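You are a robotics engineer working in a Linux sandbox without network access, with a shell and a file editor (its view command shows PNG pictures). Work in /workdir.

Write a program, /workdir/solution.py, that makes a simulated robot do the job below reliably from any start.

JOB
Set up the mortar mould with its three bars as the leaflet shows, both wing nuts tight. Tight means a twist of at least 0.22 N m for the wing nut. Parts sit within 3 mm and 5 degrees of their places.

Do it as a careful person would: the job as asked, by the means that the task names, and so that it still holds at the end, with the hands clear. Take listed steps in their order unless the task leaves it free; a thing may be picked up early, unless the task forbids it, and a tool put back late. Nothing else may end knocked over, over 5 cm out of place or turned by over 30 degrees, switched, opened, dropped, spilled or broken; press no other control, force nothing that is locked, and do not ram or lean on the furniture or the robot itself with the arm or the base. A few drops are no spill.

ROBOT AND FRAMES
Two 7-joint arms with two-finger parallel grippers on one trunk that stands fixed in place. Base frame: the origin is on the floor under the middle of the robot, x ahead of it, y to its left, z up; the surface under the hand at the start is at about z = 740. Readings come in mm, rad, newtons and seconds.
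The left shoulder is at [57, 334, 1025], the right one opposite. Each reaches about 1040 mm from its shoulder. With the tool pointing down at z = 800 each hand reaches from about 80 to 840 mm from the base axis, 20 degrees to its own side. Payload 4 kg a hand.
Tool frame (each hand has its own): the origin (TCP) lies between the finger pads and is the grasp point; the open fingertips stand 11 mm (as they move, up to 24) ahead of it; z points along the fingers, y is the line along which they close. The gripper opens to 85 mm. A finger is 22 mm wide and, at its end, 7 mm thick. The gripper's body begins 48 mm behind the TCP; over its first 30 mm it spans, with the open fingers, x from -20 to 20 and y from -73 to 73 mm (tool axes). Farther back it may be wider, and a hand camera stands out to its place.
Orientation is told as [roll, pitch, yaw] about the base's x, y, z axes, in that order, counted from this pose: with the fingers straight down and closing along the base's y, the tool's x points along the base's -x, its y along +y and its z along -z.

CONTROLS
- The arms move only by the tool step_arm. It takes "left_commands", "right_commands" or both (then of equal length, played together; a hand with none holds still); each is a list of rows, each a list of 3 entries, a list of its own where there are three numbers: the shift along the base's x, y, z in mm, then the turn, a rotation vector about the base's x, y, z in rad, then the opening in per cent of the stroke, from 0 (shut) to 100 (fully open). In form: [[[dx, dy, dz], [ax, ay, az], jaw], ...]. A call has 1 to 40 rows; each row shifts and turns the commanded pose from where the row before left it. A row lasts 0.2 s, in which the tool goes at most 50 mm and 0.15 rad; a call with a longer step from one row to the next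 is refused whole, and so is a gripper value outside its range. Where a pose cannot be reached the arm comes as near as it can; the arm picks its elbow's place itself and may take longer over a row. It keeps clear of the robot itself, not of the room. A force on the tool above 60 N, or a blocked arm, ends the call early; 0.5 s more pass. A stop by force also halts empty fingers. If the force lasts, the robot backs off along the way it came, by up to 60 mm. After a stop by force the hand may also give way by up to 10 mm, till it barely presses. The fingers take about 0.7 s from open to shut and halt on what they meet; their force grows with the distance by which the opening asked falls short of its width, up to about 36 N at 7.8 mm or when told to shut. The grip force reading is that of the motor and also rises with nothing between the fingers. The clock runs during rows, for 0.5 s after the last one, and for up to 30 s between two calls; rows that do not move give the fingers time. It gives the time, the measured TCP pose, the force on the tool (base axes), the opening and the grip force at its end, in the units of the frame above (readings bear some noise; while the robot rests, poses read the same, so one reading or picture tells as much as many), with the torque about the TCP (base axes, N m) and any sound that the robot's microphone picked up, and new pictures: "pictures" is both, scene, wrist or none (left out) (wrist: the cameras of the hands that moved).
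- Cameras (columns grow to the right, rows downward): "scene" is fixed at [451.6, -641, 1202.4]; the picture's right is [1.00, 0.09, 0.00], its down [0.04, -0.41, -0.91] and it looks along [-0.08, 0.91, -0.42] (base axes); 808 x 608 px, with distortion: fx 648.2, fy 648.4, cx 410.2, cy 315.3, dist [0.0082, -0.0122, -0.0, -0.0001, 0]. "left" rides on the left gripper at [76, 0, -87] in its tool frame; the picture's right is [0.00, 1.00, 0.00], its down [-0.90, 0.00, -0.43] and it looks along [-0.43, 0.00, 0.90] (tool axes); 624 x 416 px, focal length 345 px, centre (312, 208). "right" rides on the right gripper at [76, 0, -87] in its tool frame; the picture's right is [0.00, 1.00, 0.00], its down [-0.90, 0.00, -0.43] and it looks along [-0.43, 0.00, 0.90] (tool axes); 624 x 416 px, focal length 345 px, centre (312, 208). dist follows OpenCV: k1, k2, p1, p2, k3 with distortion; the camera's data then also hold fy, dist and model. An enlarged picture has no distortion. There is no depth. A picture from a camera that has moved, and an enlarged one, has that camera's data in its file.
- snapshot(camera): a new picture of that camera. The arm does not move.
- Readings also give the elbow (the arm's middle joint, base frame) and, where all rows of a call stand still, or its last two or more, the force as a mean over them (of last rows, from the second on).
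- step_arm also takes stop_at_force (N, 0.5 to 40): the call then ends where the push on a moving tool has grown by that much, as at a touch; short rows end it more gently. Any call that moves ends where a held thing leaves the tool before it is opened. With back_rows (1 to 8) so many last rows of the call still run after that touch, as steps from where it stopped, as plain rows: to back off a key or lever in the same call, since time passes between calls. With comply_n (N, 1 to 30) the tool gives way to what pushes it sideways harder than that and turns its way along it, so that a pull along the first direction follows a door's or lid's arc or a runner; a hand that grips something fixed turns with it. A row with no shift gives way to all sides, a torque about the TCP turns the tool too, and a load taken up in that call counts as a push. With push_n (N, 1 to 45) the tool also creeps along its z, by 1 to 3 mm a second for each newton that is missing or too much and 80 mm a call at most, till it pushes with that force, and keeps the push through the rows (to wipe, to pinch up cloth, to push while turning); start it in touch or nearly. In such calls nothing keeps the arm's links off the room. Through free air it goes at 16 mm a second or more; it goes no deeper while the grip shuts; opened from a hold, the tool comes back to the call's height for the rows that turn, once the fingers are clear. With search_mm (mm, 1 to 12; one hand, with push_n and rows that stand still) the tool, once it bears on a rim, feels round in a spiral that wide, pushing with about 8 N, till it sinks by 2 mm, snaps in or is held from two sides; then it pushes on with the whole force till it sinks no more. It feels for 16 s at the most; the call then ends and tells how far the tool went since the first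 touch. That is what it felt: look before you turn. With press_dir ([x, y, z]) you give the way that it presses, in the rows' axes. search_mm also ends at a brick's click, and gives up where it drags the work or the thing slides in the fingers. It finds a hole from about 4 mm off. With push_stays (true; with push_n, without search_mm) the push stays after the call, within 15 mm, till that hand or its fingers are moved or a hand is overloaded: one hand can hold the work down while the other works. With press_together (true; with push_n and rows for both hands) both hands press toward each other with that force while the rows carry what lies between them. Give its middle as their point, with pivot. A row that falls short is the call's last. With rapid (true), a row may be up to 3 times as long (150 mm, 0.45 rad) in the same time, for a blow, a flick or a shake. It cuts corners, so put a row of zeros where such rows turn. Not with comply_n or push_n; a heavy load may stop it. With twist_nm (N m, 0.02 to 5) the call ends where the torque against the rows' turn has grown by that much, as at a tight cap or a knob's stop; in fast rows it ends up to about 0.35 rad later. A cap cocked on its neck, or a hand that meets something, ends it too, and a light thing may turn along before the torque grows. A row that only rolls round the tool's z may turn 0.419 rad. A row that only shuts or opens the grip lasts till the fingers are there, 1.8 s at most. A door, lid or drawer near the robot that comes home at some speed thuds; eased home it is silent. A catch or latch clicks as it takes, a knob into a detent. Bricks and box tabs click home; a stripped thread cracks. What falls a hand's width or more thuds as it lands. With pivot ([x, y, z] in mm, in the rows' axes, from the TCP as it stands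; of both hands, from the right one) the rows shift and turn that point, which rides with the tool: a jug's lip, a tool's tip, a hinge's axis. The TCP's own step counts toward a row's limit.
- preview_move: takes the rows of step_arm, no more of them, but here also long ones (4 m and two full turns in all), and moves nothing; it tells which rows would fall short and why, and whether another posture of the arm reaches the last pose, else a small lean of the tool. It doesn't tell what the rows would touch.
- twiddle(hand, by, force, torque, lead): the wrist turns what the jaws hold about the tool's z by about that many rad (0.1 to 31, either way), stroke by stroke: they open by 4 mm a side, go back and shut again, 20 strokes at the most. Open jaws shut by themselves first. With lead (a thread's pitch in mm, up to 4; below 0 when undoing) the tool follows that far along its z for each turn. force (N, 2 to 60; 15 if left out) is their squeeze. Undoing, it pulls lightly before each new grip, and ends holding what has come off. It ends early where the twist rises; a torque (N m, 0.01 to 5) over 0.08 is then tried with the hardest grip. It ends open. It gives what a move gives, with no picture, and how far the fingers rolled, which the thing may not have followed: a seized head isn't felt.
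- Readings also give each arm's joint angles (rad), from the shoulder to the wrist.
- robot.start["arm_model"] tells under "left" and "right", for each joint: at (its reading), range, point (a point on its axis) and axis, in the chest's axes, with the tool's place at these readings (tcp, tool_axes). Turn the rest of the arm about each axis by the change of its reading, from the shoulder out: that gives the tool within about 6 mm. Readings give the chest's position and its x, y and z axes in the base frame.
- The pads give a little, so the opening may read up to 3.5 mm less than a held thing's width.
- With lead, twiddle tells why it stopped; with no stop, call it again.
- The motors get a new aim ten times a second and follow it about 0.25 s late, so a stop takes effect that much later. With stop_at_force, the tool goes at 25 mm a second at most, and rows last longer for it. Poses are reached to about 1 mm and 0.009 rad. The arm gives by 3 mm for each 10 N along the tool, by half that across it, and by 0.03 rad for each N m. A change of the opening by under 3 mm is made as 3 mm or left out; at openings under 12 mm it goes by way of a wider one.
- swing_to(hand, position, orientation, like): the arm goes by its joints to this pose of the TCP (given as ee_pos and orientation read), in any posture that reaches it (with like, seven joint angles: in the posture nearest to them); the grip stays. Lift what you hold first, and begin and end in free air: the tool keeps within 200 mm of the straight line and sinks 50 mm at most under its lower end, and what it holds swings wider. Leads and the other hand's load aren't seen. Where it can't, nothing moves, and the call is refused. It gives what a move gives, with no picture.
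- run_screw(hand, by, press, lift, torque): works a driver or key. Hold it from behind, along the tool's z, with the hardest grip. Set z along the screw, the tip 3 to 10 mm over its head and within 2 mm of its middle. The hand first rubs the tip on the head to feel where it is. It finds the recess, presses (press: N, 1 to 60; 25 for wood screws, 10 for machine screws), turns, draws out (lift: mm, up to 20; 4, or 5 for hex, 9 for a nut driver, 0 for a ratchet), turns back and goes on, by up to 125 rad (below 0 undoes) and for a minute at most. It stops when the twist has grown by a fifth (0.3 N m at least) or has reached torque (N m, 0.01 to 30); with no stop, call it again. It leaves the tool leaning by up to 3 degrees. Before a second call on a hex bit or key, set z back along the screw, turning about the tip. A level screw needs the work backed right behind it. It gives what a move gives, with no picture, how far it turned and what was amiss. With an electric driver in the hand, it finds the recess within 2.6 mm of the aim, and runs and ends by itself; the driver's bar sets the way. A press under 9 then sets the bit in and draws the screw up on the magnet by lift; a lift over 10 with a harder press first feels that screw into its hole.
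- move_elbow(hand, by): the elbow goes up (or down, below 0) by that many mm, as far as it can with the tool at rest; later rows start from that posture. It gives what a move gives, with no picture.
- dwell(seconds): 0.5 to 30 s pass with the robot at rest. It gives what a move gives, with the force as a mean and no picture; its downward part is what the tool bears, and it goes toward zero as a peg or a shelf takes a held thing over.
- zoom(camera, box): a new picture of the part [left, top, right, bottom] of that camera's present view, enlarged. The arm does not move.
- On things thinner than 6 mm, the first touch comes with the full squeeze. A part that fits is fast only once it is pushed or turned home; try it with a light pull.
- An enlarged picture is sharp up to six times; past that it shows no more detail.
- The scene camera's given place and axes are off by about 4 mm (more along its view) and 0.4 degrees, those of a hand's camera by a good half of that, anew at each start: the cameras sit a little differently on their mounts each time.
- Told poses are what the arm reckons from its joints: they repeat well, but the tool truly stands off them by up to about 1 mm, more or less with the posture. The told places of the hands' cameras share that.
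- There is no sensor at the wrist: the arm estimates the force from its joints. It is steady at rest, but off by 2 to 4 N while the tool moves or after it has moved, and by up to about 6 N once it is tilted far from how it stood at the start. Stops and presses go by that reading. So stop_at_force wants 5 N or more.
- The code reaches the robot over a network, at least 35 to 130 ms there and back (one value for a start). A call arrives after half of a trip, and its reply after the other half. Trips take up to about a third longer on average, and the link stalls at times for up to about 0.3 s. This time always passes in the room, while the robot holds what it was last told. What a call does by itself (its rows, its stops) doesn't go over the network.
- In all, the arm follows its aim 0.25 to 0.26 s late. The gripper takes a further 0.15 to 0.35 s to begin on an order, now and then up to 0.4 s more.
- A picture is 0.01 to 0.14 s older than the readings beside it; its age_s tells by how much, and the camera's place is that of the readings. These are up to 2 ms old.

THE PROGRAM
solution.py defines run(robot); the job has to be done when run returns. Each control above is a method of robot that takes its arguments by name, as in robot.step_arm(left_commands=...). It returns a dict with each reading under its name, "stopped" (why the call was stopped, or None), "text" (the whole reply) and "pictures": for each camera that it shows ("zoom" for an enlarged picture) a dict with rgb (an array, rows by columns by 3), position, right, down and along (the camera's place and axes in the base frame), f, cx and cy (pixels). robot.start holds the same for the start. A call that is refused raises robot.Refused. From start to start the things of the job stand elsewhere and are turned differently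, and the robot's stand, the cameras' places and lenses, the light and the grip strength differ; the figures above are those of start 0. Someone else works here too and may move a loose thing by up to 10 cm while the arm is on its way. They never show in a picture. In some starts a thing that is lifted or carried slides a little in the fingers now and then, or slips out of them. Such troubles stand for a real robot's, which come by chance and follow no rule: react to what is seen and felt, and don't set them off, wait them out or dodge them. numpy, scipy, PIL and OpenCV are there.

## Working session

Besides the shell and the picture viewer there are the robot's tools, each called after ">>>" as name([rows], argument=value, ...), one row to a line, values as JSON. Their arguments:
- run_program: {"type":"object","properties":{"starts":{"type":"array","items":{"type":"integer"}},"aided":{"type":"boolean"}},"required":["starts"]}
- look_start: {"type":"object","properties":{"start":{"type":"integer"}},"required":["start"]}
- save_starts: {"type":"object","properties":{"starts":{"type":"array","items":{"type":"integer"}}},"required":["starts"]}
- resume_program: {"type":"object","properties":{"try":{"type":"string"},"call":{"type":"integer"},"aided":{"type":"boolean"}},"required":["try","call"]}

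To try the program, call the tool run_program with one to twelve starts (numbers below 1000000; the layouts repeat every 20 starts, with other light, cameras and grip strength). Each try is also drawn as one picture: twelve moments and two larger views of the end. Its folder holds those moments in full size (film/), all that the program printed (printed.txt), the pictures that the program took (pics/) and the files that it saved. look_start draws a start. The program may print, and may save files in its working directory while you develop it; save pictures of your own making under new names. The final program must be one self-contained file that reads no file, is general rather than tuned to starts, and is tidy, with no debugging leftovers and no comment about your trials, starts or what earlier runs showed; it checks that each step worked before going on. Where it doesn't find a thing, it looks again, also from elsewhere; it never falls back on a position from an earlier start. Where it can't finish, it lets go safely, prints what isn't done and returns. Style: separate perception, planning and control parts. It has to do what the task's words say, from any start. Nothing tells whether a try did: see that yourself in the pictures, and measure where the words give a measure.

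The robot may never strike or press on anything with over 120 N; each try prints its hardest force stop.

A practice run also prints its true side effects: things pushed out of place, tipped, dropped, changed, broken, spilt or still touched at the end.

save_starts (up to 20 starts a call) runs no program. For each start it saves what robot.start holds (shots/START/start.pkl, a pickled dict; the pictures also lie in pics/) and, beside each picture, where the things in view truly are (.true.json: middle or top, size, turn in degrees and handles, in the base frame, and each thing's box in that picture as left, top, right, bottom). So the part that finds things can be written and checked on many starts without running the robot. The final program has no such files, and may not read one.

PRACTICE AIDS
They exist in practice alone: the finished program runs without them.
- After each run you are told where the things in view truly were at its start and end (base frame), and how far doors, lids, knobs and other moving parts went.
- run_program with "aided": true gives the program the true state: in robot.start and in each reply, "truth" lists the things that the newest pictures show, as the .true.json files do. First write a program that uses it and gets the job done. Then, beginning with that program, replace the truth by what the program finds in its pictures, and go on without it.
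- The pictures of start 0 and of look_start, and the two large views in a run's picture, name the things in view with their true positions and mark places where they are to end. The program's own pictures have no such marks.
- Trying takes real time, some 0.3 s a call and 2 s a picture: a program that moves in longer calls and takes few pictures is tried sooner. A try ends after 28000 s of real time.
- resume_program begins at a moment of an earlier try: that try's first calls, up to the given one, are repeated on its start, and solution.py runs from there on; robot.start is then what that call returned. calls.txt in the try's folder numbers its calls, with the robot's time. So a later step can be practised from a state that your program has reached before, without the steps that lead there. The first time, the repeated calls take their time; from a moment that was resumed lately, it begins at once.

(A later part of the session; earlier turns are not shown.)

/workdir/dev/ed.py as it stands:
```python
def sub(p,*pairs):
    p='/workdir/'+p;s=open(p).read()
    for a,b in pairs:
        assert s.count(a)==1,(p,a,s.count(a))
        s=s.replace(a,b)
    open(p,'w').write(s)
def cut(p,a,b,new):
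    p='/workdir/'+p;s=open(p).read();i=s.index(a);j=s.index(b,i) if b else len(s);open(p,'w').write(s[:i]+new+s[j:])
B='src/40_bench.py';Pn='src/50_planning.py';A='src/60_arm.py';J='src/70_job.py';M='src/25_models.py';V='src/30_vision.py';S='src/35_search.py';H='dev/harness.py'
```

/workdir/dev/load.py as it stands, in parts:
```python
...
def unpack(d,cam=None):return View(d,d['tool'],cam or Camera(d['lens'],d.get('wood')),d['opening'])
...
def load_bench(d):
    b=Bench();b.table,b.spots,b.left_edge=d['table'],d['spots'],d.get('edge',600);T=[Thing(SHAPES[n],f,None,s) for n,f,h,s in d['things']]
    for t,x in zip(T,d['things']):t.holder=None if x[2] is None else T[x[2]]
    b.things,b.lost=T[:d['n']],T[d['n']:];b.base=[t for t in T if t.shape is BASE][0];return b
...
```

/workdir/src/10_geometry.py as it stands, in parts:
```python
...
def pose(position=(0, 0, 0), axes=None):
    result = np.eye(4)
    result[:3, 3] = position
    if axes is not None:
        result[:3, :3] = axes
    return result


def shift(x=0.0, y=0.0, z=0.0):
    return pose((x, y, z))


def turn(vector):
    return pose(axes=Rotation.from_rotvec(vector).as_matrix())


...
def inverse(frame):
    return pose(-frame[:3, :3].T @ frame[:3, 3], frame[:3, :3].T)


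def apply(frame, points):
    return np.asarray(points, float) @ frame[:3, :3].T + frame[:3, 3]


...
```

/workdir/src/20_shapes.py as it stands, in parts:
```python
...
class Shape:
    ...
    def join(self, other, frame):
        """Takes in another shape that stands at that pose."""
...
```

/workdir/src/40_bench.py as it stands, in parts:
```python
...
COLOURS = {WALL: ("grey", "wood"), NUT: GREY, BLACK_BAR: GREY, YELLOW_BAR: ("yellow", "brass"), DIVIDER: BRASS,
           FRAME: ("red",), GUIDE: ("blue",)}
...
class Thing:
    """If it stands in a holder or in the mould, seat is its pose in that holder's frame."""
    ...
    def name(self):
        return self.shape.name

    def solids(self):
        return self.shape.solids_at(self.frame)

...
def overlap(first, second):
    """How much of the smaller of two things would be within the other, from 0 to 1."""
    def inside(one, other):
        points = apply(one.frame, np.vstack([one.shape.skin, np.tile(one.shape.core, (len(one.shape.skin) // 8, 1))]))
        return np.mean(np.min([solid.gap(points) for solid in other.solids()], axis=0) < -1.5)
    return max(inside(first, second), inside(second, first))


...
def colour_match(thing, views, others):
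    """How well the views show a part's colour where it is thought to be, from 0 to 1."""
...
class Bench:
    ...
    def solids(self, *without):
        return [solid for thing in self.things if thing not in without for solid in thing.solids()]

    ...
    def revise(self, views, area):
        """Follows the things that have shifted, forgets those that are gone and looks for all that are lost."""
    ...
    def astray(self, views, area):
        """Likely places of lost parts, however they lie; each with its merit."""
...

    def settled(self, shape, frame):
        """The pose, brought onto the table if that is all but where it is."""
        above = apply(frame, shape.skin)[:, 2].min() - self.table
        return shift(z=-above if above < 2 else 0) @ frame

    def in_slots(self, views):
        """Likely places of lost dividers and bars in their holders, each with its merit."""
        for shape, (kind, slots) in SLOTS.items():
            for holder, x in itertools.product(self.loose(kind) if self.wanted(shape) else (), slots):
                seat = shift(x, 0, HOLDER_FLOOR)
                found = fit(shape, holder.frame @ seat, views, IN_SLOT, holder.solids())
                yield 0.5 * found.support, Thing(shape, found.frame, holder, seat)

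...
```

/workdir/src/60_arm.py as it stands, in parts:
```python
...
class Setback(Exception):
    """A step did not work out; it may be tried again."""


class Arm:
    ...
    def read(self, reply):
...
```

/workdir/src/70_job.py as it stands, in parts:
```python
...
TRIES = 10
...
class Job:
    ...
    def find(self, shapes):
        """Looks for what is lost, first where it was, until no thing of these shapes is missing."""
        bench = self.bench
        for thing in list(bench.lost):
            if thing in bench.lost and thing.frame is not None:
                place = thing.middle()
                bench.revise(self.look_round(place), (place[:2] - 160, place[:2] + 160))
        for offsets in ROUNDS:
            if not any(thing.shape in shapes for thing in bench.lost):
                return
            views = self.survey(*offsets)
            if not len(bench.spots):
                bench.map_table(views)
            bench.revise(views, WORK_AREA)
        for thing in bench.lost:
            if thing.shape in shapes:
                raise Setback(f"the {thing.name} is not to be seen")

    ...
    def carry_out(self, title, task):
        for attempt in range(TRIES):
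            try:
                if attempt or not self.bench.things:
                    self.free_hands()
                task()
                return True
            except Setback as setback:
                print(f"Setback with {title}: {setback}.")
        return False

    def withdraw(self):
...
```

```bash
cd /workdir && cat > /tmp/e.py <<'E'
exec(open('/workdir/dev/ed.py').read())
cut(B,'    def settled(self','    def in_slots','''    def settled(self, shape, frame):
        """The pose, made level and brought onto the table as far as it all but is so."""
        up = min(np.vstack([frame[:3, :3].T, -frame[:3, :3].T]), key=lambda axis: -axis[2])
        middle = pose(apply(frame, shape.middle))
        levelled = middle @ turn(np.cross(up, Z)) @ inverse(middle) @ frame
        if np.abs(apply(levelled - frame, shape.skin)[:, 2]).max() < 1.5:
            frame = levelled
        above = apply(frame, shape.skin)[:, 2].min() - self.table
        return shift(z=-above if above < 2 else 0) @ frame

''')
sub(J,('''raise Setback(f"the {thing.name} is not to be seen")''','''raise Setback(f"the {thing.name} is not to be seen", TRIES // 2)'''),
('''        for attempt in range(TRIES):
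            try:
                if attempt or not self.bench.things:
''','''        tries = 0
        while tries < TRIES:
            try:
                if tries or not self.bench.things:
'''),('''                print(f"Setback with {title}: {setback}.")
''','''                print(f"Setback with {title}: {setback}.")
                tries += setback.tries
'''))
sub(A,('''    """A step did not work out; it may be tried again."""
''','''    """A step did not work out; it may be tried again. tries is how many of the step's this uses up."""

    def __init__(self, reason, tries=1):
        super().__init__(reason)
        self.tries = tries
'''))
E
python3 /tmp/e.py; cat > /tmp/null.py <<'E'
exec(open('/workdir/dev/load.py').read())
for a in sys.argv[1:]:
    r,n=a.split(':');d=pickle.load(open(f'/workdir/runs/{r}/revise{n}.pkl','rb'))
    b=load_bench(d['bench']);Vs=[unpack(v) for v in d['views']];b.revise(Vs,d['area']);o=[]
    for sh in COLOURS:
        b.lost=[Thing(sh,pose())];so=b.solids()
        s=[(m*colour_match(x,Vs,so),x) for m,x in b.astray(Vs,d['area'])]
        s=[(m,x) for m,x in s if all(overlap(x,t)<=.3 for t in b.things)]
        o.append('%s %.2f'%(sh.name[-7:],max([m for m,x in s],default=0)))
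    print(a,' '.join(o),flush=True)
E
(python3 /tmp/null.py 027_start12:2 027_start14:2 027_start16:2 025_start10:2 > /tmp/o1 &  python3 /tmp/null.py 025_start8:2 025_start1:2 025_start1:4 025_start0:2 >/tmp/o2; wait); cat /tmp/o1 /tmp/o2
```

```text
027_start12:2 wall 0.16 ing nut 0.06 ack bar 0.00 low bar 0.00 divider 0.00 r frame 0.00 r guide 0.38
027_start14:2 wall 0.15 ing nut 0.12 ack bar 0.16 low bar 0.00 divider 0.00 r frame 0.00 r guide 0.00
027_start16:2 wall 0.15 ing nut 0.07 ack bar 0.05 low bar 0.17 divider 0.00 r frame 0.00 r guide 0.00
025_start10:2 wall 0.21 ing nut 0.10 ack bar 0.10 low bar 0.00 divider 0.00 r frame 0.00 r guide 0.00
025_start8:2 wall 0.20 ing nut 0.17 ack bar 0.07 low bar 0.00 divider 0.00 r frame 0.00 r guide 0.00
025_start1:2 wall 0.12 ing nut 0.08 ack bar 0.05 low bar 0.00 divider 0.00 r frame 0.00 r guide 0.00
025_start1:4 wall 0.27 ing nut 0.12 ack bar 0.00 low bar 0.00 divider 0.00 r frame 0.01 r guide 0.00
025_start0:2 wall 0.10 ing nut 0.21 ack bar 0.00 low bar 0.00 divider 0.00 r frame 0.13 r guide 0.00
```

```bash
cd /workdir; ls; wc -l src/*.py; cat solution.py; ls runs | tail -20
```

```text
dev
lg
pics
runs
shots
solution.py
src
src_old2
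src_old3
start0
summ.py
  131 src/10_geometry.py
  168 src/20_shapes.py
  124 src/25_models.py
  194 src/30_vision.py
  120 src/35_search.py
  118 src/37_strays.py
  306 src/40_bench.py
  350 src/50_planning.py
  133 src/60_arm.py
  394 src/70_job.py
    9 src/90_main.py
 2047 total
exec(open('/workdir/dev/harness.py').read())
def run(robot):
    with_drops(robot,1,.8,.15);dev_run(robot)
023_start5
024_start10
024_start11
024_start4
024_start7
024_start8
024_start9
025_start0
025_start1
025_start10
025_start7
025_start8
025_start9
026_start0
027_start12
027_start14
027_start15
027_start16
027_start18
027_start19
```

```bash
cd /workdir; cat src/10_geometry.py src/20_shapes.py src/25_models.py
```

```text
"""Sets up the mortar mould: walls, dividers, hopper frame, bar guide, wing nuts and bars.

Lengths are in mm, angles in rad and poses are 4x4 matrices in the robot's base frame.
"""
import itertools
from contextlib import suppress
from dataclasses import dataclass, field, replace
from functools import cached_property, lru_cache, partial

import cv2
import numpy as np
from scipy import ndimage
from scipy.spatial import ConvexHull
from scipy.spatial.transform import Rotation

# ======================================================================================
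# Geometry
# ======================================================================================

X, Y, Z = np.eye(3)
DEG = np.pi / 180


def pose(position=(0, 0, 0), axes=None):
    result = np.eye(4)
    result[:3, 3] = position
    if axes is not None:
        result[:3, :3] = axes
    return result


def shift(x=0.0, y=0.0, z=0.0):
    return pose((x, y, z))


def turn(vector):
    return pose(axes=Rotation.from_rotvec(vector).as_matrix())


def level(x, y, z, yaw):
    return shift(x, y, z) @ turn(yaw * Z)


def nudges(sixes):
    """For each row, the pose of a shift (first three numbers) and a rotation vector (last three)."""
    frames = np.tile(np.eye(4), (len(sixes), 1, 1))
    frames[:, :3, :3], frames[:, :3, 3] = Rotation.from_rotvec(sixes[:, 3:]).as_matrix(), sixes[:, :3]
    return frames


def inverse(frame):
    return pose(-frame[:3, :3].T @ frame[:3, 3], frame[:3, :3].T)


def apply(frame, points):
    return np.asarray(points, float) @ frame[:3, :3].T + frame[:3, 3]


def apply_all(frames, points):
    return points @ frames[:, :3, :3].transpose(0, 2, 1) + frames[:, None, :3, 3]


def place_of(frame):
    return frame[:3, 3].copy()


def yaw_of(frame):
    return np.arctan2(frame[1, 0], frame[0, 0])


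def turn_between(first, second):
    return Rotation.from_matrix(second[:3, :3] @ first[:3, :3].T).as_rotvec()


def angle_between(first, second):
    return np.linalg.norm(turn_between(first, second))


def distance(first, second):
    return np.linalg.norm(first[:3, 3] - second[:3, 3])


def wrap(angle, period=2 * np.pi):
    return (angle + period / 2) % period - period / 2


def unit(vectors):
    vectors = np.asarray(vectors, float)
    return vectors / np.maximum(np.linalg.norm(vectors, axis=-1, keepdims=True), 1e-9)


class Solid:
    """A convex body, given by its corners."""

    def __init__(self, corners, planes=None):
        self.corners = np.asarray(corners, float)
        if planes is None:
            planes = np.unique(ConvexHull(self.corners).equations.round(5), axis=0)
        self.planes = planes

    def moved(self, frame):
        return Solid(apply(frame, self.corners), self.planes @ inverse(frame))

    def gap(self, points):
        """How far the points are outside (a lower bound; below 0 inside)."""
        return (points @ self.planes[:, :3].T + self.planes[:, 3]).max(axis=-1)

    def entry(self, eye, points, margin=0.0):
        """The share of the way from the eye to each point that is clear of the body, grown by the margin."""
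        start = self.planes[:, :3] @ eye + self.planes[:, 3] - margin
        slope = (points - eye) @ self.planes[:, :3].T
        slope[np.abs(slope) < 1e-9] = 1e-9
        cut = -start / slope
        enters = np.where(slope < 0, cut, 0.0).max(axis=1)
        leaves = np.where(slope > 0, cut, 1.0).min(axis=1)
        return np.where(enters < leaves, enters, 1.0)


def block(xs, ys, zs):
    return Solid(list(itertools.product(xs, ys, zs)))


def drum(radius, zs):
    return Solid([(radius * np.cos(angle), radius * np.sin(angle), z)
                  for angle in np.arange(12) * np.pi / 6 for z in zs])


def rectangle(half_x, half_y, x=0.0, y=0.0):
    return [(x - half_x, y - half_y), (x + half_x, y - half_y),
            (x + half_x, y + half_y), (x - half_x, y + half_y)]


# ======================================================================================
# Models of the parts and of the gripper
# ======================================================================================


class Shape:
    """A thing's visible edges, as points along them, and the solids that it is made of.

    Each edge point has a tangent and the two faces that meet there, each as its normal and as
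    the way across it to the next edge. Round flanks give an outline that depends on the view.
    """

    def __init__(self, name, spacing=3.0):
        self.name, self.spacing = name, spacing
        self.edges = np.zeros((0, 6, 3))
        self.tags = np.zeros(0, "U8")
        self.flanks, self.solids = [], []

    def _add(self, tag, *columns):
        rows = np.stack(np.broadcast_arrays(*columns), axis=1)
        self.edges = np.concatenate([self.edges, rows])
        self.tags = np.concatenate([self.tags, [tag] * len(rows)])

    def _line(self, tag, start, end, *faces):
        length = np.linalg.norm(end - start)
        count = max(2, round(length / self.spacing))
        inset = min(1.2, 0.35 * length) / length
        along = np.linspace(inset, 1 - inset, count)[:, None]
        self._add(tag, start + along * (end - start), (end - start) / length, *faces)

    def mark(self, start, end, normal):
        """A line drawn on a face."""
        start, end = np.array(start, float), np.array(end, float)
        across = 6.0 * unit(np.cross(normal, end - start))
        self._line("mark", start, end, normal, across, normal, across)

    def prism(self, outline, low, high, tag="side", solid=True, across=6.0, frame=np.eye(4)):
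        """An outline (anticlockwise round the material) drawn out along the frame's z."""
        ring = apply(frame, [(x, y, low) for x, y in outline])
        up = frame[:3, 2]
        rise = (high - low) * up
        for before, start, end in zip(np.roll(ring, 1, 0), ring, np.roll(ring, -1, 0)):
            out = unit(np.cross(end - start, up))
            self._line(tag, start + rise, end + rise, up, -across * out, out, -rise)
            self._line("foot", start, end, -up, -across * out, out, rise)
            if np.cross(start - before, end - start) @ up > 0:
                self._line("corner", start, start + rise, out, end - start,
                           unit(np.cross(start - before, up)), before - start)
        if solid:
            self.solids.append(Solid(np.vstack([ring, ring + rise])))
        return self

    def _spokes(self, radius, frame):
        count = max(12, round(4 * np.pi * radius / self.spacing))
        angles = (np.arange(count) + 0.5) * 2 * np.pi / count
        return np.outer(np.cos(angles), frame[:3, 0]) + np.outer(np.sin(angles), frame[:3, 1])

    def hole(self, centre, radius, facing=1, tag="hole", frame=np.eye(4)):
        """The mouth of a hole in a face that looks up (1) or down (-1) the frame's z."""
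        out, normal = self._spokes(radius, frame), facing * frame[:3, 2]
        self._add(tag, apply(frame, centre) + radius * out, np.cross(normal, out),
                  normal, 6.0 * out, normal, 6.0 * out)
        return self

    def rod(self, centre, low, high, radius, top_radius=None, rims=(True, True), tag="rod",
            frame=np.eye(4)):
        """A cylinder or cut cone along the frame's z, with or without its two rims as edges."""
        up = frame[:3, 2]
        ends = apply(frame, [(*centre, low), (*centre, high)])
        radii = (radius, top_radius or radius)
        corners = []
        for end, size, facing, is_edge in zip(ends, radii, (-1, 1), rims):
            out = self._spokes(size, frame)
            if is_edge:
                self._add(tag + "rim", end + size * out, np.cross(up, out), facing * up,
                          -size * out, out, -facing * (high - low) * up)
            corners.append(end + size * self._spokes(0, frame))
        self.flanks.append((ends, radii, tag))
        self.solids.append(Solid(np.vstack(corners)))
        return self

    def outline(self, eye, pixel):
        """Points, tangents and tags of the edges that face the eye and stand clear of others.

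        pixel is the angle that one pixel of the picture spans.
        """
        point, tangent, *faces = self.edges.transpose(1, 0, 2)
        reach = np.linalg.norm(eye - point, axis=1)
        sight = (eye - point) / reach[:, None]
        sideways = unit(np.cross(tangent, sight))
        seen, crowded = np.zeros(len(point), bool), np.zeros(len(point), bool)
        for normal, across in (faces[:2], faces[2:]):
            facing = np.sum(normal * sight, axis=1) > 0
            width = np.abs(np.sum(across * sideways, axis=1)) / (reach * pixel)
            seen |= facing
            crowded |= facing & (width > 0.5) & (width < 2.5)
        keep = seen & ~crowded & (np.abs(np.sum(tangent * sight, axis=1)) < 0.95)
        points, tangents, tags = [point[keep]], [tangent[keep]], list(self.tags[keep])
        for ends, radii, tag in self.flanks:
            axis, length = unit(ends[1] - ends[0]), np.linalg.norm(ends[1] - ends[0])
            away = eye - ends[0]
            height, off_axis = away @ axis, away - (away @ axis) * axis
            spread = np.linalg.norm(off_axis)
            lean = (radii[0] + (radii[1] - radii[0]) * height / length) / max(spread, 1e-6)
            count = min(round(length / self.spacing) + 1,
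                        int(length * spread / (away @ away) / pixel / 2.5))
            if abs(lean) > 0.7 or count < 1:
                continue
            along = ((np.arange(count) + 1) / (count + 1))[:, None]
            for side in (-1, 1):
                out = lean * off_axis + side * np.sqrt(1 - lean ** 2) * np.cross(axis, off_axis)
                low, high = ends + np.outer(radii, unit(out))
                points.append(low + along * (high - low))
                tangents.append(np.tile(unit(high - low), (count, 1)))
                tags += [tag] * count
        return np.vstack(points), np.vstack(tangents), np.array(tags)

    def solids_at(self, frame):
        return [solid.moved(frame) for solid in self.solids]

    def join(self, other, frame):
        """Takes in another shape that stands at that pose."""
        edges = other.edges @ frame[:3, :3].T
        edges[:, 0] += frame[:3, 3]
        self.edges = np.concatenate([self.edges, edges])
        self.tags = np.concatenate([self.tags, other.tags])
        self.flanks += [(apply(frame, ends), radii, tag) for ends, radii, tag in other.flanks]
        self.solids += other.solids_at(frame)
        return self

    @cached_property
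    def middle(self):
        return (self.skin.min(axis=0) + self.skin.max(axis=0)) / 2

    @cached_property
    def core(self):
        """Points well inside the thickest solids, which show the thing's colour from every side."""
        girths = [np.ptp(solid.corners, axis=0).min() for solid in self.solids]
        return np.vstack([0.45 * solid.corners[::1 + len(solid.corners) // 10] + 0.55 * solid.corners.mean(axis=0)
                          for solid, girth in zip(self.solids, girths) if girth > 0.6 * max(girths)])

    @cached_property
    def sketch(self):
        """Some of the edge points, each as place, tangent and the normals of the two faces there, and
        which of them lie on round flanks, where only the outline shows."""
        sharp = self.edges[np.linspace(0, len(self.edges) - 1, 90).astype(int)][:, [0, 1, 2, 4]]
        smooth = []
        for ends, radii, _ in self.flanks:
            axis = ends[1] - ends[0]
            spokes = [turn(angle * unit(axis))[:3, :3] @ np.linalg.svd(axis[None])[2][1]
                      for angle in np.arange(16) * np.pi / 8]
            smooth += [(point + radii[0] * spokes[index], unit(axis), spokes[index - 1], spokes[index + 1])
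                       for point in np.linspace(*ends, 3 + int(np.linalg.norm(axis) / 8))[1:-1]
                       for index in range(0, 16, 2)]
        rows = np.concatenate([sharp, np.reshape(smooth, (-1, 4, 3))])
        return *rows.transpose(1, 0, 2).astype(np.float32), np.arange(len(rows)) >= len(sharp)

    @cached_property
    def skin(self):
        """Points on the surface, close enough to each other to test for collisions."""
        points = [self.edges[::2, 0]] + [solid.corners for solid in self.solids]
        for ends, radii, _ in self.flanks:
            rings = np.linspace(*ends, 2 + int(np.linalg.norm(ends[1] - ends[0]) / 6))
            spokes = np.linalg.svd((ends[1] - ends[0])[None])[2][1:]
            points += [rings + side * radii[0] * spoke for spoke in spokes for side in (-1, 1)]
        return np.vstack(points)


# A part's frame has its origin under its middle, x along its length and z up as it is built in.
PLATE_TOP, WALL_TOP, FRAME_TOP, GUIDE_TOP, STUD_TOP = 12.0, 52.0, 68.0, 80.0, 96.0
STUD_X, PIN_X, PIN_Y, PIN_TOP = 110.0, 86.0, 26.0, 24.0
GROOVES = (-72.0, -24.0, 24.0, 72.0)
BAR_HOLES = (-48.0, 0.0, 48.0)
COLLAR_LOW, COLLAR_HIGH = 58.0, 76.0
RACK_SLOTS, HOLDER_HOLES, HOLDER_FLOOR = (-66.0, -22.0, 22.0, 66.0), (-55.0, 0.0, 55.0), 6.0
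WING = [(7.0, 2.6), (18.1, 8.4), (19.8, 20.3), (13.0, 21.2), (6.7, 11.2)]
BOSS_RADIUS, BOSS_HEIGHT = 8.4, 11.2
THREAD_PITCH = 1.25


def base_shape():
    shape = Shape("mould base").prism(rectangle(127.6, 49.6), 0, PLATE_TOP)
    for end in (-1, 1):
        stud = (end * STUD_X, 0)
        shape.rod(stud, PLATE_TOP, STUD_TOP - 1, 3.95, rims=(False, False), tag="stud")
        shape.rod(stud, STUD_TOP - 1, STUD_TOP, 3.9, 3.1, rims=(False, True), tag="stud")
        for side in (-1, 1):
            pin = (end * PIN_X, side * PIN_Y)
            shape.rod(pin, PLATE_TOP, PIN_TOP - 4, 3, rims=(False, False), tag="pin")
            shape.rod(pin, PIN_TOP - 4, PIN_TOP, 3, 1.75, rims=(False, True), tag="pin")
    return shape


def wall_shape():
    """The grooves are on the side of positive y."""
    outline = [(-94, -6), (94, -6), (94, 6)]
    for x in GROOVES[::-1]:
        outline += [(x + 4.25, 6), (x + 4.25, 2), (x - 4.25, 2), (x - 4.25, 6)]
    shape = Shape("wall", 2.0).prism(outline + [(-94, 6)], 0, 40)
    for end in (-1, 1):
        shape.hole((end * PIN_X, 0, 39.8), 3.3).hole((end * PIN_X, 0, 0.2), 3.3, facing=-1)
    return shape


def frame_shape():
    half = [(98, -28), (122, -12), (122, 12), (98, 28)]
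    shape = Shape("hopper frame").prism(half + [(-x, -y) for x, y in half], 0, 16, solid=False)
    shape.prism(rectangle(68, 21)[::-1], 0, 16, tag="window", solid=False)
    for end in (-1, 1):
        shape.hole((end * STUD_X, 0, 15.2), 4.5).hole((end * STUD_X, 0, 0.8), 4.5, facing=-1)
        shape.solids.append(block((-68, 68), (21 * end, 28 * end), (0, 16)))
        shape.solids.append(Solid([(end * x, y, z) for x, y in half + [(68, 28), (68, -28)]
                                   for z in (0, 15.3)]))
    return shape


def guide_shape():
    shape = Shape("bar guide").prism(rectangle(122, 9), 0, 12, solid=False)
    shape.solids.append(block((-122, 122), (-9, 9), (0, 11.3)))
    for x in (-STUD_X, *BAR_HOLES, STUD_X):
        shape.hole((x, 0, 11.2), 4.5).hole((x, 0, 0.8), 4.5, facing=-1)
    return shape


def bar_shape(name):
    shape = Shape(name, 2.0).rod((0, 0), 0, COLLAR_LOW, 3.8, rims=(True, False), tag="shank")
    shape.rod((0, 0), COLLAR_LOW + 0.5, COLLAR_HIGH - 0.5, 8.4, tag="collar")
    return shape.rod((0, 0), COLLAR_HIGH - 0.5, 83.6, 4.0, rims=(False, True), tag="head")


def nut_shape():
    """The wings stand along x."""
    shape = Shape("wing nut", 1.5).rod((0, 0), 0.2, BOSS_HEIGHT - 0.2, BOSS_RADIUS, tag="boss")
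    shape.hole((0, 0, BOSS_HEIGHT - 0.2), 4.4).hole((0, 0, 0.2), 4.4, facing=-1)
    for yaw in (0, np.pi):
        shape.prism(WING, -2.1, 2.1, tag="wing", frame=turn(yaw * Z) @ turn(90 * DEG * X))
    return shape


def rack_shape():
    shape = Shape("divider holder").prism(rectangle(90, 30), 0, 18, solid=False)
    shape.solids.append(block((-90, 90), (-30, 30), (0, 18)))
    return shape


BASE, WALL, FRAME, GUIDE, NUT = base_shape(), wall_shape(), frame_shape(), guide_shape(), nut_shape()
DIVIDER = Shape("divider", 2.0).prism(rectangle(3.85, 23.35), 0.1, 39.9)
BLACK_BAR, YELLOW_BAR = bar_shape("black bar"), bar_shape("yellow bar")
BARS = (BLACK_BAR, YELLOW_BAR)
RACK, HOLDER = rack_shape(), Shape("bar holder").prism(rectangle(77, 26), 0, 32)

LEAFLET = Shape("leaflet", 8.0).prism([(0, 0), (193, 0), (153, 265)], -210, 210,
                                      frame=pose(axes=np.column_stack([Y, Z, X])))

FULL_OPENING = 85.0


def fingertip(opening):
    """How far the fingertips stand ahead of the TCP."""
    return np.sqrt(57.5 ** 2 - (opening / 2 - 5.6) ** 2) - 33.0


def pads_shape(opening):
    """The edges of the finger pads that the hand's own camera sees, in the tool frame."""
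    shape, tip = Shape("pads", 1.5), fingertip(opening)
    for side in (-1, 1):
        face = side * opening / 2
        for y in (face + side * 1.4, face + side * 6.6):
            shape.mark((11, y, tip - 36), (11, y, tip - 4), X)
        shape.mark((-11, face, tip - 34), (-11, face, tip - 5), -side * Y)
        shape.mark((-7, face, tip), (7, face, tip), -side * Y)
    return shape


def finger_solids(opening):
    """The fingers and their links in the tool frame."""
    face, tip = opening / 2, fingertip(opening)
    sections = (
        (11.0, [(face, tip), (face + 7.5, tip), (face, tip - 38), (face + 13, tip - 24),
                (face + 14, tip - 38)]),
        (13.5, [(face + 2, tip - 38), (face + 15, tip - 33), (face + 31, tip - 47),
                (face + 31, tip - 56), (face + 2, tip - 50)]),
        (19.5, [(face + 1.5, tip - 41), (face + 12, tip - 41), (face + 30, tip - 54),
                (min(face + 58, 70), -80), (8, -80)]))
    return [Solid([(x, side * y, z) for x in (-half, half) for y, z in section])
            for side in (-1, 1) for half, section in sections]


PALM = block((-20, 20), (-38, 38), (-100, -54))
WRIST_SOLIDS = [PALM, drum(39, (-150, -96)), drum(48, (-350, -150)),
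                block((30, 102), (-24, 24), (-130, -70)), block((0, 85), (-48, 48), (-215, -155))]
```

```bash
cd /workdir; cat src/30_vision.py src/35_search.py
```

```text
# ======================================================================================
# Perception: fitting the models to the edges in a picture
# ======================================================================================


def log_colours(rgb):
    """Two tints, log(red / green) and log(blue / green), and the lightness of each pixel."""
    logs = np.log(cv2.GaussianBlur(rgb, (0, 0), 0.7) + 6)
    return np.dstack([logs[..., 0] - logs[..., 1], logs[..., 2] - logs[..., 1], logs.mean(axis=2)])


def edge_field(image, floor):
    """Edges as vectors at twice their angle, of length 1 where they are well above the floor."""
    image = np.atleast_3d(image)
    across, down = (ndimage.correlate1d(image, (-1, 0, 1), axis) for axis in (1, 0))
    strength = np.sum(across ** 2 + down ** 2, axis=2, keepdims=True) + floor ** 2
    return np.dstack([np.sum(across ** 2 - down ** 2, axis=2),
                      np.sum(2 * across * down, axis=2)]) / strength


@dataclass
class Camera:
    """A hand's camera: its pose in the tool frame and the colour that it sees the table in."""
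    lens: np.ndarray
    wood: np.ndarray = None


class View:
    """A picture of a hand's camera with its pose and the fingers that are in its way."""

    def __init__(self, picture, tool, camera, opening):
        self.rgb = np.ascontiguousarray(picture["rgb"]).astype(np.float32)
        self.tool, self.camera, self.opening = tool, camera, opening
        self.focal = picture["f"]
        self.centre = np.array([picture["cx"], picture["cy"]]) - 0.5
        self.size = np.array(self.rgb.shape[1::-1])
        self.blockers = [solid.moved(tool) for solid in finger_solids(opening) + [PALM]]

    @property
    def frame(self):
        return self.tool @ self.camera.lens

    @cached_property
    def tints(self):
        return (log_colours(self.rgb) - self.camera.wood).astype(np.float32)

    @cached_property
    def edges(self):
        return edge_field(np.log(cv2.GaussianBlur(self.rgb, (0, 0), 1.0) + 12), 0.12).astype(np.float32)

    def pixels(self, points, frame=None):
        local = apply(inverse(self.frame if frame is None else frame), points)
        return self.centre + self.focal * local[..., :2] / np.maximum(local[..., 2:], 1.0)

    def colours(self, pixels, image=None):
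        pixels = np.asarray(pixels, np.float32)
        grid = pixels.reshape(len(pixels), -1, 2)
        values = cv2.remap(self.rgb if image is None else image, grid[..., 0], grid[..., 1],
                           cv2.INTER_LINEAR, borderMode=cv2.BORDER_REPLICATE)
        return values.reshape(*pixels.shape[:-1], -1)

    def shows(self, points, solids=(), fingers=True):
        """Which points are in the picture with nothing in front of them."""
        pixels, eye = self.pixels(points), self.frame[:3, 3]
        clear = np.all((pixels > 3) & (pixels < self.size - 4), axis=1)
        for group, margin in ((self.blockers if fingers else (), 1.0), (solids, -0.25)):
            for solid in group:
                clear[clear] = solid.entry(eye, points[clear], margin) == 1
        return clear


class Trace:
    """The edges of a shape at a pose, as a view should show them, and what it does show there."""

    STEP = 0.5
    FAINTEST = 2.0

    def __init__(self, view, shape, frame, others=()):
        self.view = view
        points, tangents, tags = shape.outline(apply(inverse(frame), view.frame[:3, 3]),
                                               1 / view.focal)
        keep = view.shows(apply(frame, points), shape.solids_at(frame) + list(others),
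                          fingers=shape.name != "pads")
        self.points, self.tags = points[keep], tags[keep]
        self.pixels = view.pixels(apply(frame, self.points))
        self.along = unit(view.pixels(apply(frame, self.points + 0.1 * tangents[keep])) - self.pixels)
        self.normals = self.along[:, ::-1] * (1, -1)
        self.targets, self.weights = self.pixels, np.zeros(len(self.points))

    def merit(self, frames):
        """For each of the poses: on how many of the points the view has an edge of their slant."""
        if not len(self.points):
            return np.zeros(len(frames))
        points = apply_all(frames, self.points)
        x, y = self.normals.T
        slant = np.column_stack([x * x - y * y, 2 * x * y])
        return np.sum(self.view.colours(self.view.pixels(points), self.view.edges) * slant, axis=(1, 2))

    def search(self, reach):
        """Finds the likeliest edge within reach (pixels) of each point."""
        if not len(self.points):
            return self
        offsets = np.arange(-reach - 1, reach + 1.01, self.STEP)
        line = self.pixels[:, None] + offsets[:, None] * self.normals[:, None]
        profile = sum(self.view.colours(line + side * self.along[:, None]) for side in (-1, 0, 1)) / 3
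        change = np.linalg.norm(profile[:, 2:] - profile[:, :-2], axis=2) / np.sqrt(3)
        left, middle, right = change[:, :-2], change[:, 1:-1], change[:, 2:]
        peaks = (middle >= left) & (middle > right) & (middle > self.FAINTEST)
        merit = peaks * np.sqrt(middle) * np.exp(-0.5 * (offsets[2:-2] / (0.7 * reach)) ** 2)
        rows, best = np.arange(len(change)), merit.argmax(axis=1)
        left, middle, right = left[rows, best], middle[rows, best], right[rows, best]
        fraction = 0.5 * (left - right) / np.minimum(left - 2 * middle + right, -1e-6)
        found = offsets[best + 2] + self.STEP * np.clip(fraction, -1, 1)
        self.targets = self.pixels + found[:, None] * self.normals
        self.weights = peaks[rows, best] * middle / (middle + 6.0)
        return self

    def misfit(self, frame, camera=None):
        pixels = self.view.pixels(apply(frame, self.points), camera)
        return np.sum((pixels - self.targets) * self.normals, axis=1)


def solve(misfit, weights, start, spread, tolerance):
    """Robust least squares for misfit(x) in pixels, with x known to within spread of zero."""
    steps = np.diag(spread * 1e-3)
    base = misfit(start)
    slopes = np.column_stack([(misfit(start + step) - base) / 1e-3 for step in steps])
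    change = np.zeros(len(start))
    for width in (4 * tolerance, 2 * tolerance, tolerance, tolerance, tolerance):
        weight = weights / (1 + ((base + slopes @ change) / width) ** 2) ** 2
        normal = slopes.T @ (weight[:, None] * slopes) + np.eye(len(start))
        change = -np.linalg.solve(normal, slopes.T @ (weight * base) + start / spread)
    return start + change * spread, np.sqrt(np.diag(np.linalg.inv(normal))) * spread


ON_TABLE = np.array([5.0, 5.0, 0.3, 1e-4, 1e-4, 0.1])


@dataclass
class Fit:
    """A fitted pose, the share of its edges that the views bear out, and how sure each number is."""
    frame: np.ndarray
    support: float
    seen: int
    doubt: np.ndarray


def fit(shape, frame, views, spread=ON_TABLE, others=(), reaches=(5, 3, 2), axes=None, trials=None):
    """Moves the shape onto the edges that the views show.

    spread tells how far it may shift along and turn about the axes (a pose; level by default).
    trials are such shifts and turns, of which the best is the one to start from.
    """
    axes = pose(place_of(frame)) if axes is None else axes
    moved = lambda six: axes @ nudges(six[None])[0] @ inverse(axes) @ frame
    six = np.zeros(6)
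    if trials is not None:
        frames = axes @ nudges(trials) @ inverse(axes) @ frame
        merit = sum(Trace(view, shape, frame, others).merit(frames) for view in views)
        six = trials[np.argmax(merit * np.exp(-0.02 * np.sum((trials / spread) ** 2, axis=1)))]
    for reach in reaches:
        traces = [Trace(view, shape, moved(six), others).search(reach) for view in views]
        weights = np.concatenate([trace.weights for trace in traces])
        if len(weights) < 6:
            return Fit(frame, 0.0, len(weights), spread)
        misfit = lambda six: np.concatenate([trace.misfit(moved(six)) for trace in traces])
        six, doubt = solve(misfit, weights, six, spread, 0.25 * reach)
    close = np.exp(-0.5 * (misfit(six) / (0.4 * reach)) ** 2)
    return Fit(moved(six), np.mean(np.clip(3 * weights - 0.6, 0, 1) * close), len(weights), doubt)


def best_of(fits):
    return max(fits, key=lambda found: found.support)


def lattice(*ranges):
    """All combinations of six numbers, each given as (half its range, its step) or as 0."""
    values = [np.arange(-span[0], span[0] + span[1] / 2, span[1]) if span else [0.0] for span in ranges]
    return np.stack(np.meshgrid(*values), axis=-1).reshape(-1, 6)


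def mount_from_pads(views):
    """Corrects a camera's place on its hand by where it sees the open fingers."""
    camera, opening = views[0].camera, views[0].opening
    rgb = np.median([view.rgb for view in views], axis=0)
    picture = {"rgb": rgb, "f": views[0].focal, "cx": views[0].centre[0] + 0.5,
               "cy": views[0].centre[1] + 0.5}
    found = fit(pads_shape(opening), pose(), [View(picture, pose(), camera, opening)],
                np.array([2.5, 2.5, 4.0, 0.004, 0.004, 0.004]), axes=camera.lens, reaches=(4, 3, 2, 2),
                trials=lattice((7.2, 0.6), (7.2, 0.6), (10.5, 1.5), 0, 0, 0))
    camera.lens = inverse(found.frame) @ camera.lens
    return found


# ======================================================================================
# Perception: finding things on the table
# ======================================================================================

# Tints are log(red / green) and log(blue / green), counted from those of the wooden table.
TINTS = {"wood": (0.0, 0.0), "grey": (-0.15, 0.26), "red": (0.76, 0.11), "blue": (-0.64, 0.72),
         "brass": (0.07, -0.33), "yellow": (0.07, -1.0)}


def wood_colour(views):
    colours = np.vstack([log_colours(view.rgb)[::4, ::4].reshape(-1, 3) for view in views])
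    red, blue, light = colours.T
    woody = (red > 0.02) & (red < 0.5) & (blue < -0.15) & (blue > -0.8) & (light > 4.0)
    return np.median(colours[woody], axis=0)


def tint_share(colours, names):
    """How surely each colour is one of the named tints, from 0 to 1."""
    if names == ("white",):
        return tint_share(colours, ("grey",)) * np.clip(1 + 4 * colours[..., 2], 0, 1)
    away = {name: np.linalg.norm(colours[..., :2] - tint, axis=-1) for name, tint in TINTS.items()}
    wanted = np.min([away[name] for name in names], axis=0)
    other = np.min([away[name] for name in away if name not in names], axis=0)
    return np.clip(0.5 + (other - wanted) / 0.25, 0, 1)


def footprint(outlines, yaw, cell, half):
    """The share of each cell of a square grid that the turned convex outlines cover."""
    fine = 4
    mask = np.zeros((fine * (2 * half + 1),) * 2, np.uint8)
    for corners in outlines:
        spots = (np.array(corners) @ turn(yaw * Z)[:2, :2].T / cell + half + 0.5) * fine - 0.5
        cv2.fillConvexPoly(mask, cv2.convexHull(np.round(spots).astype(np.int32)), 1)
    return cv2.resize(mask.astype(np.float32), None, fx=1 / fine, fy=1 / fine,
                      interpolation=cv2.INTER_AREA)


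@dataclass(eq=False)
class Stance:
    """One way in which a shape rests on a level surface, and how it then looks from above."""
    shape: Shape
    tints: tuple
    height: float
    period: float = np.pi
    rest: np.ndarray = field(default_factory=pose)
    cell: float = 2.5

    @cached_property
    def outlines(self):
        return [solid.corners[:, :2] for solid in self.shape.solids_at(self.rest)]

    @cached_property
    def radius(self):
        return np.linalg.norm(np.vstack(self.outlines), axis=1).max()

    def chart(self, views, grid):
        return plan_view(views, grid, self.tints)

    def template(self, yaw, half):
        inside = footprint(self.outlines, yaw, self.cell, half)
        around = cv2.dilate(inside, cv2.getStructuringElement(cv2.MORPH_ELLIPSE, (7, 7))) - inside
        edges = edge_field(cv2.GaussianBlur(inside, (0, 0), 0.6), 0.6)
        return np.dstack([inside / inside.sum(), around / around.sum(),
                          2 * edges / np.linalg.norm(edges, axis=2).sum()]).astype(np.float32) / 4


class BoardStance(Stance):
    """The leaning leaflet is told by the white margin at its foot, with wood in front of it."""

    outlines, apron = [rectangle(210, 8, y=10)], [rectangle(210, 8, y=-10)]

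    def chart(self, views, grid):
        return np.dstack([plan_view(views, grid, tints)[..., 0] for tints in (self.tints, ("wood",))])

    def template(self, yaw, half):
        strips = np.dstack([footprint(part, yaw, self.cell, half) for part in (self.outlines, self.apron)])
        return strips / strips.sum()


def plan_view(views, grid, tints):
    """For points of a level plane: whether all views show the tints there, whether some view
    shows something else, and the edges on which the views agree."""
    points = grid.reshape(-1, 3)
    count, share, other = np.zeros((3, *grid.shape[:2]), np.float32)
    edges = np.zeros((*grid.shape[:2], 2), np.float32)
    for view in views:
        seen = view.shows(points).reshape(count.shape)
        if not seen.any():
            continue
        colours = view.colours(view.pixels(grid), view.tints)
        here = tint_share(colours, tints)
        count += seen
        share += seen * here
        other = np.maximum(other, seen * (1 - here))
        edges += ndimage.binary_erosion(seen)[..., None] * edge_field(colours * (1, 1, 0.5), 0.15)
    votes = np.maximum(count, 1)
    return np.dstack([(2 * share - count) / votes, (2 * other - 1) * (count > 0),
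                      edges / votes[..., None]]).astype(np.float32)


def level_grid(area, height, cell, border=0):
    xs, ys = (np.arange(low - border * cell, high + (border + 1) * cell, cell) for low, high in zip(*area))
    return np.dstack([*np.meshgrid(xs, ys), np.full((len(ys), len(xs)), height)])


def candidates(stance, views, area, floor, count):
    """The poses within the area (low and high corner) that match the plan view best."""
    half = int(stance.radius / stance.cell) + 5
    grid = level_grid(area, floor + stance.height, stance.cell, half)
    chart, grid = stance.chart(views, grid), grid[half:-half, half:-half]
    steps = int(np.ceil(stance.period / min(1.6 * stance.cell / stance.radius, 12 * DEG)))
    best, best_yaw = np.full(grid.shape[:2], -9.0), 0.0
    for yaw in np.arange(steps) * stance.period / steps:
        score = cv2.matchTemplate(chart, stance.template(yaw, half), cv2.TM_CCORR)
        best, best_yaw = np.maximum(best, score), np.where(score > best, yaw, best_yaw)
    peaks = best == ndimage.maximum_filter(best, int(16 / stance.cell) | 1)
    return [(best[peaks][index], level(*grid[peaks][index, :2], floor, best_yaw[peaks][index]) @ stance.rest)
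            for index in np.argsort(-best[peaks])[:count]]
```

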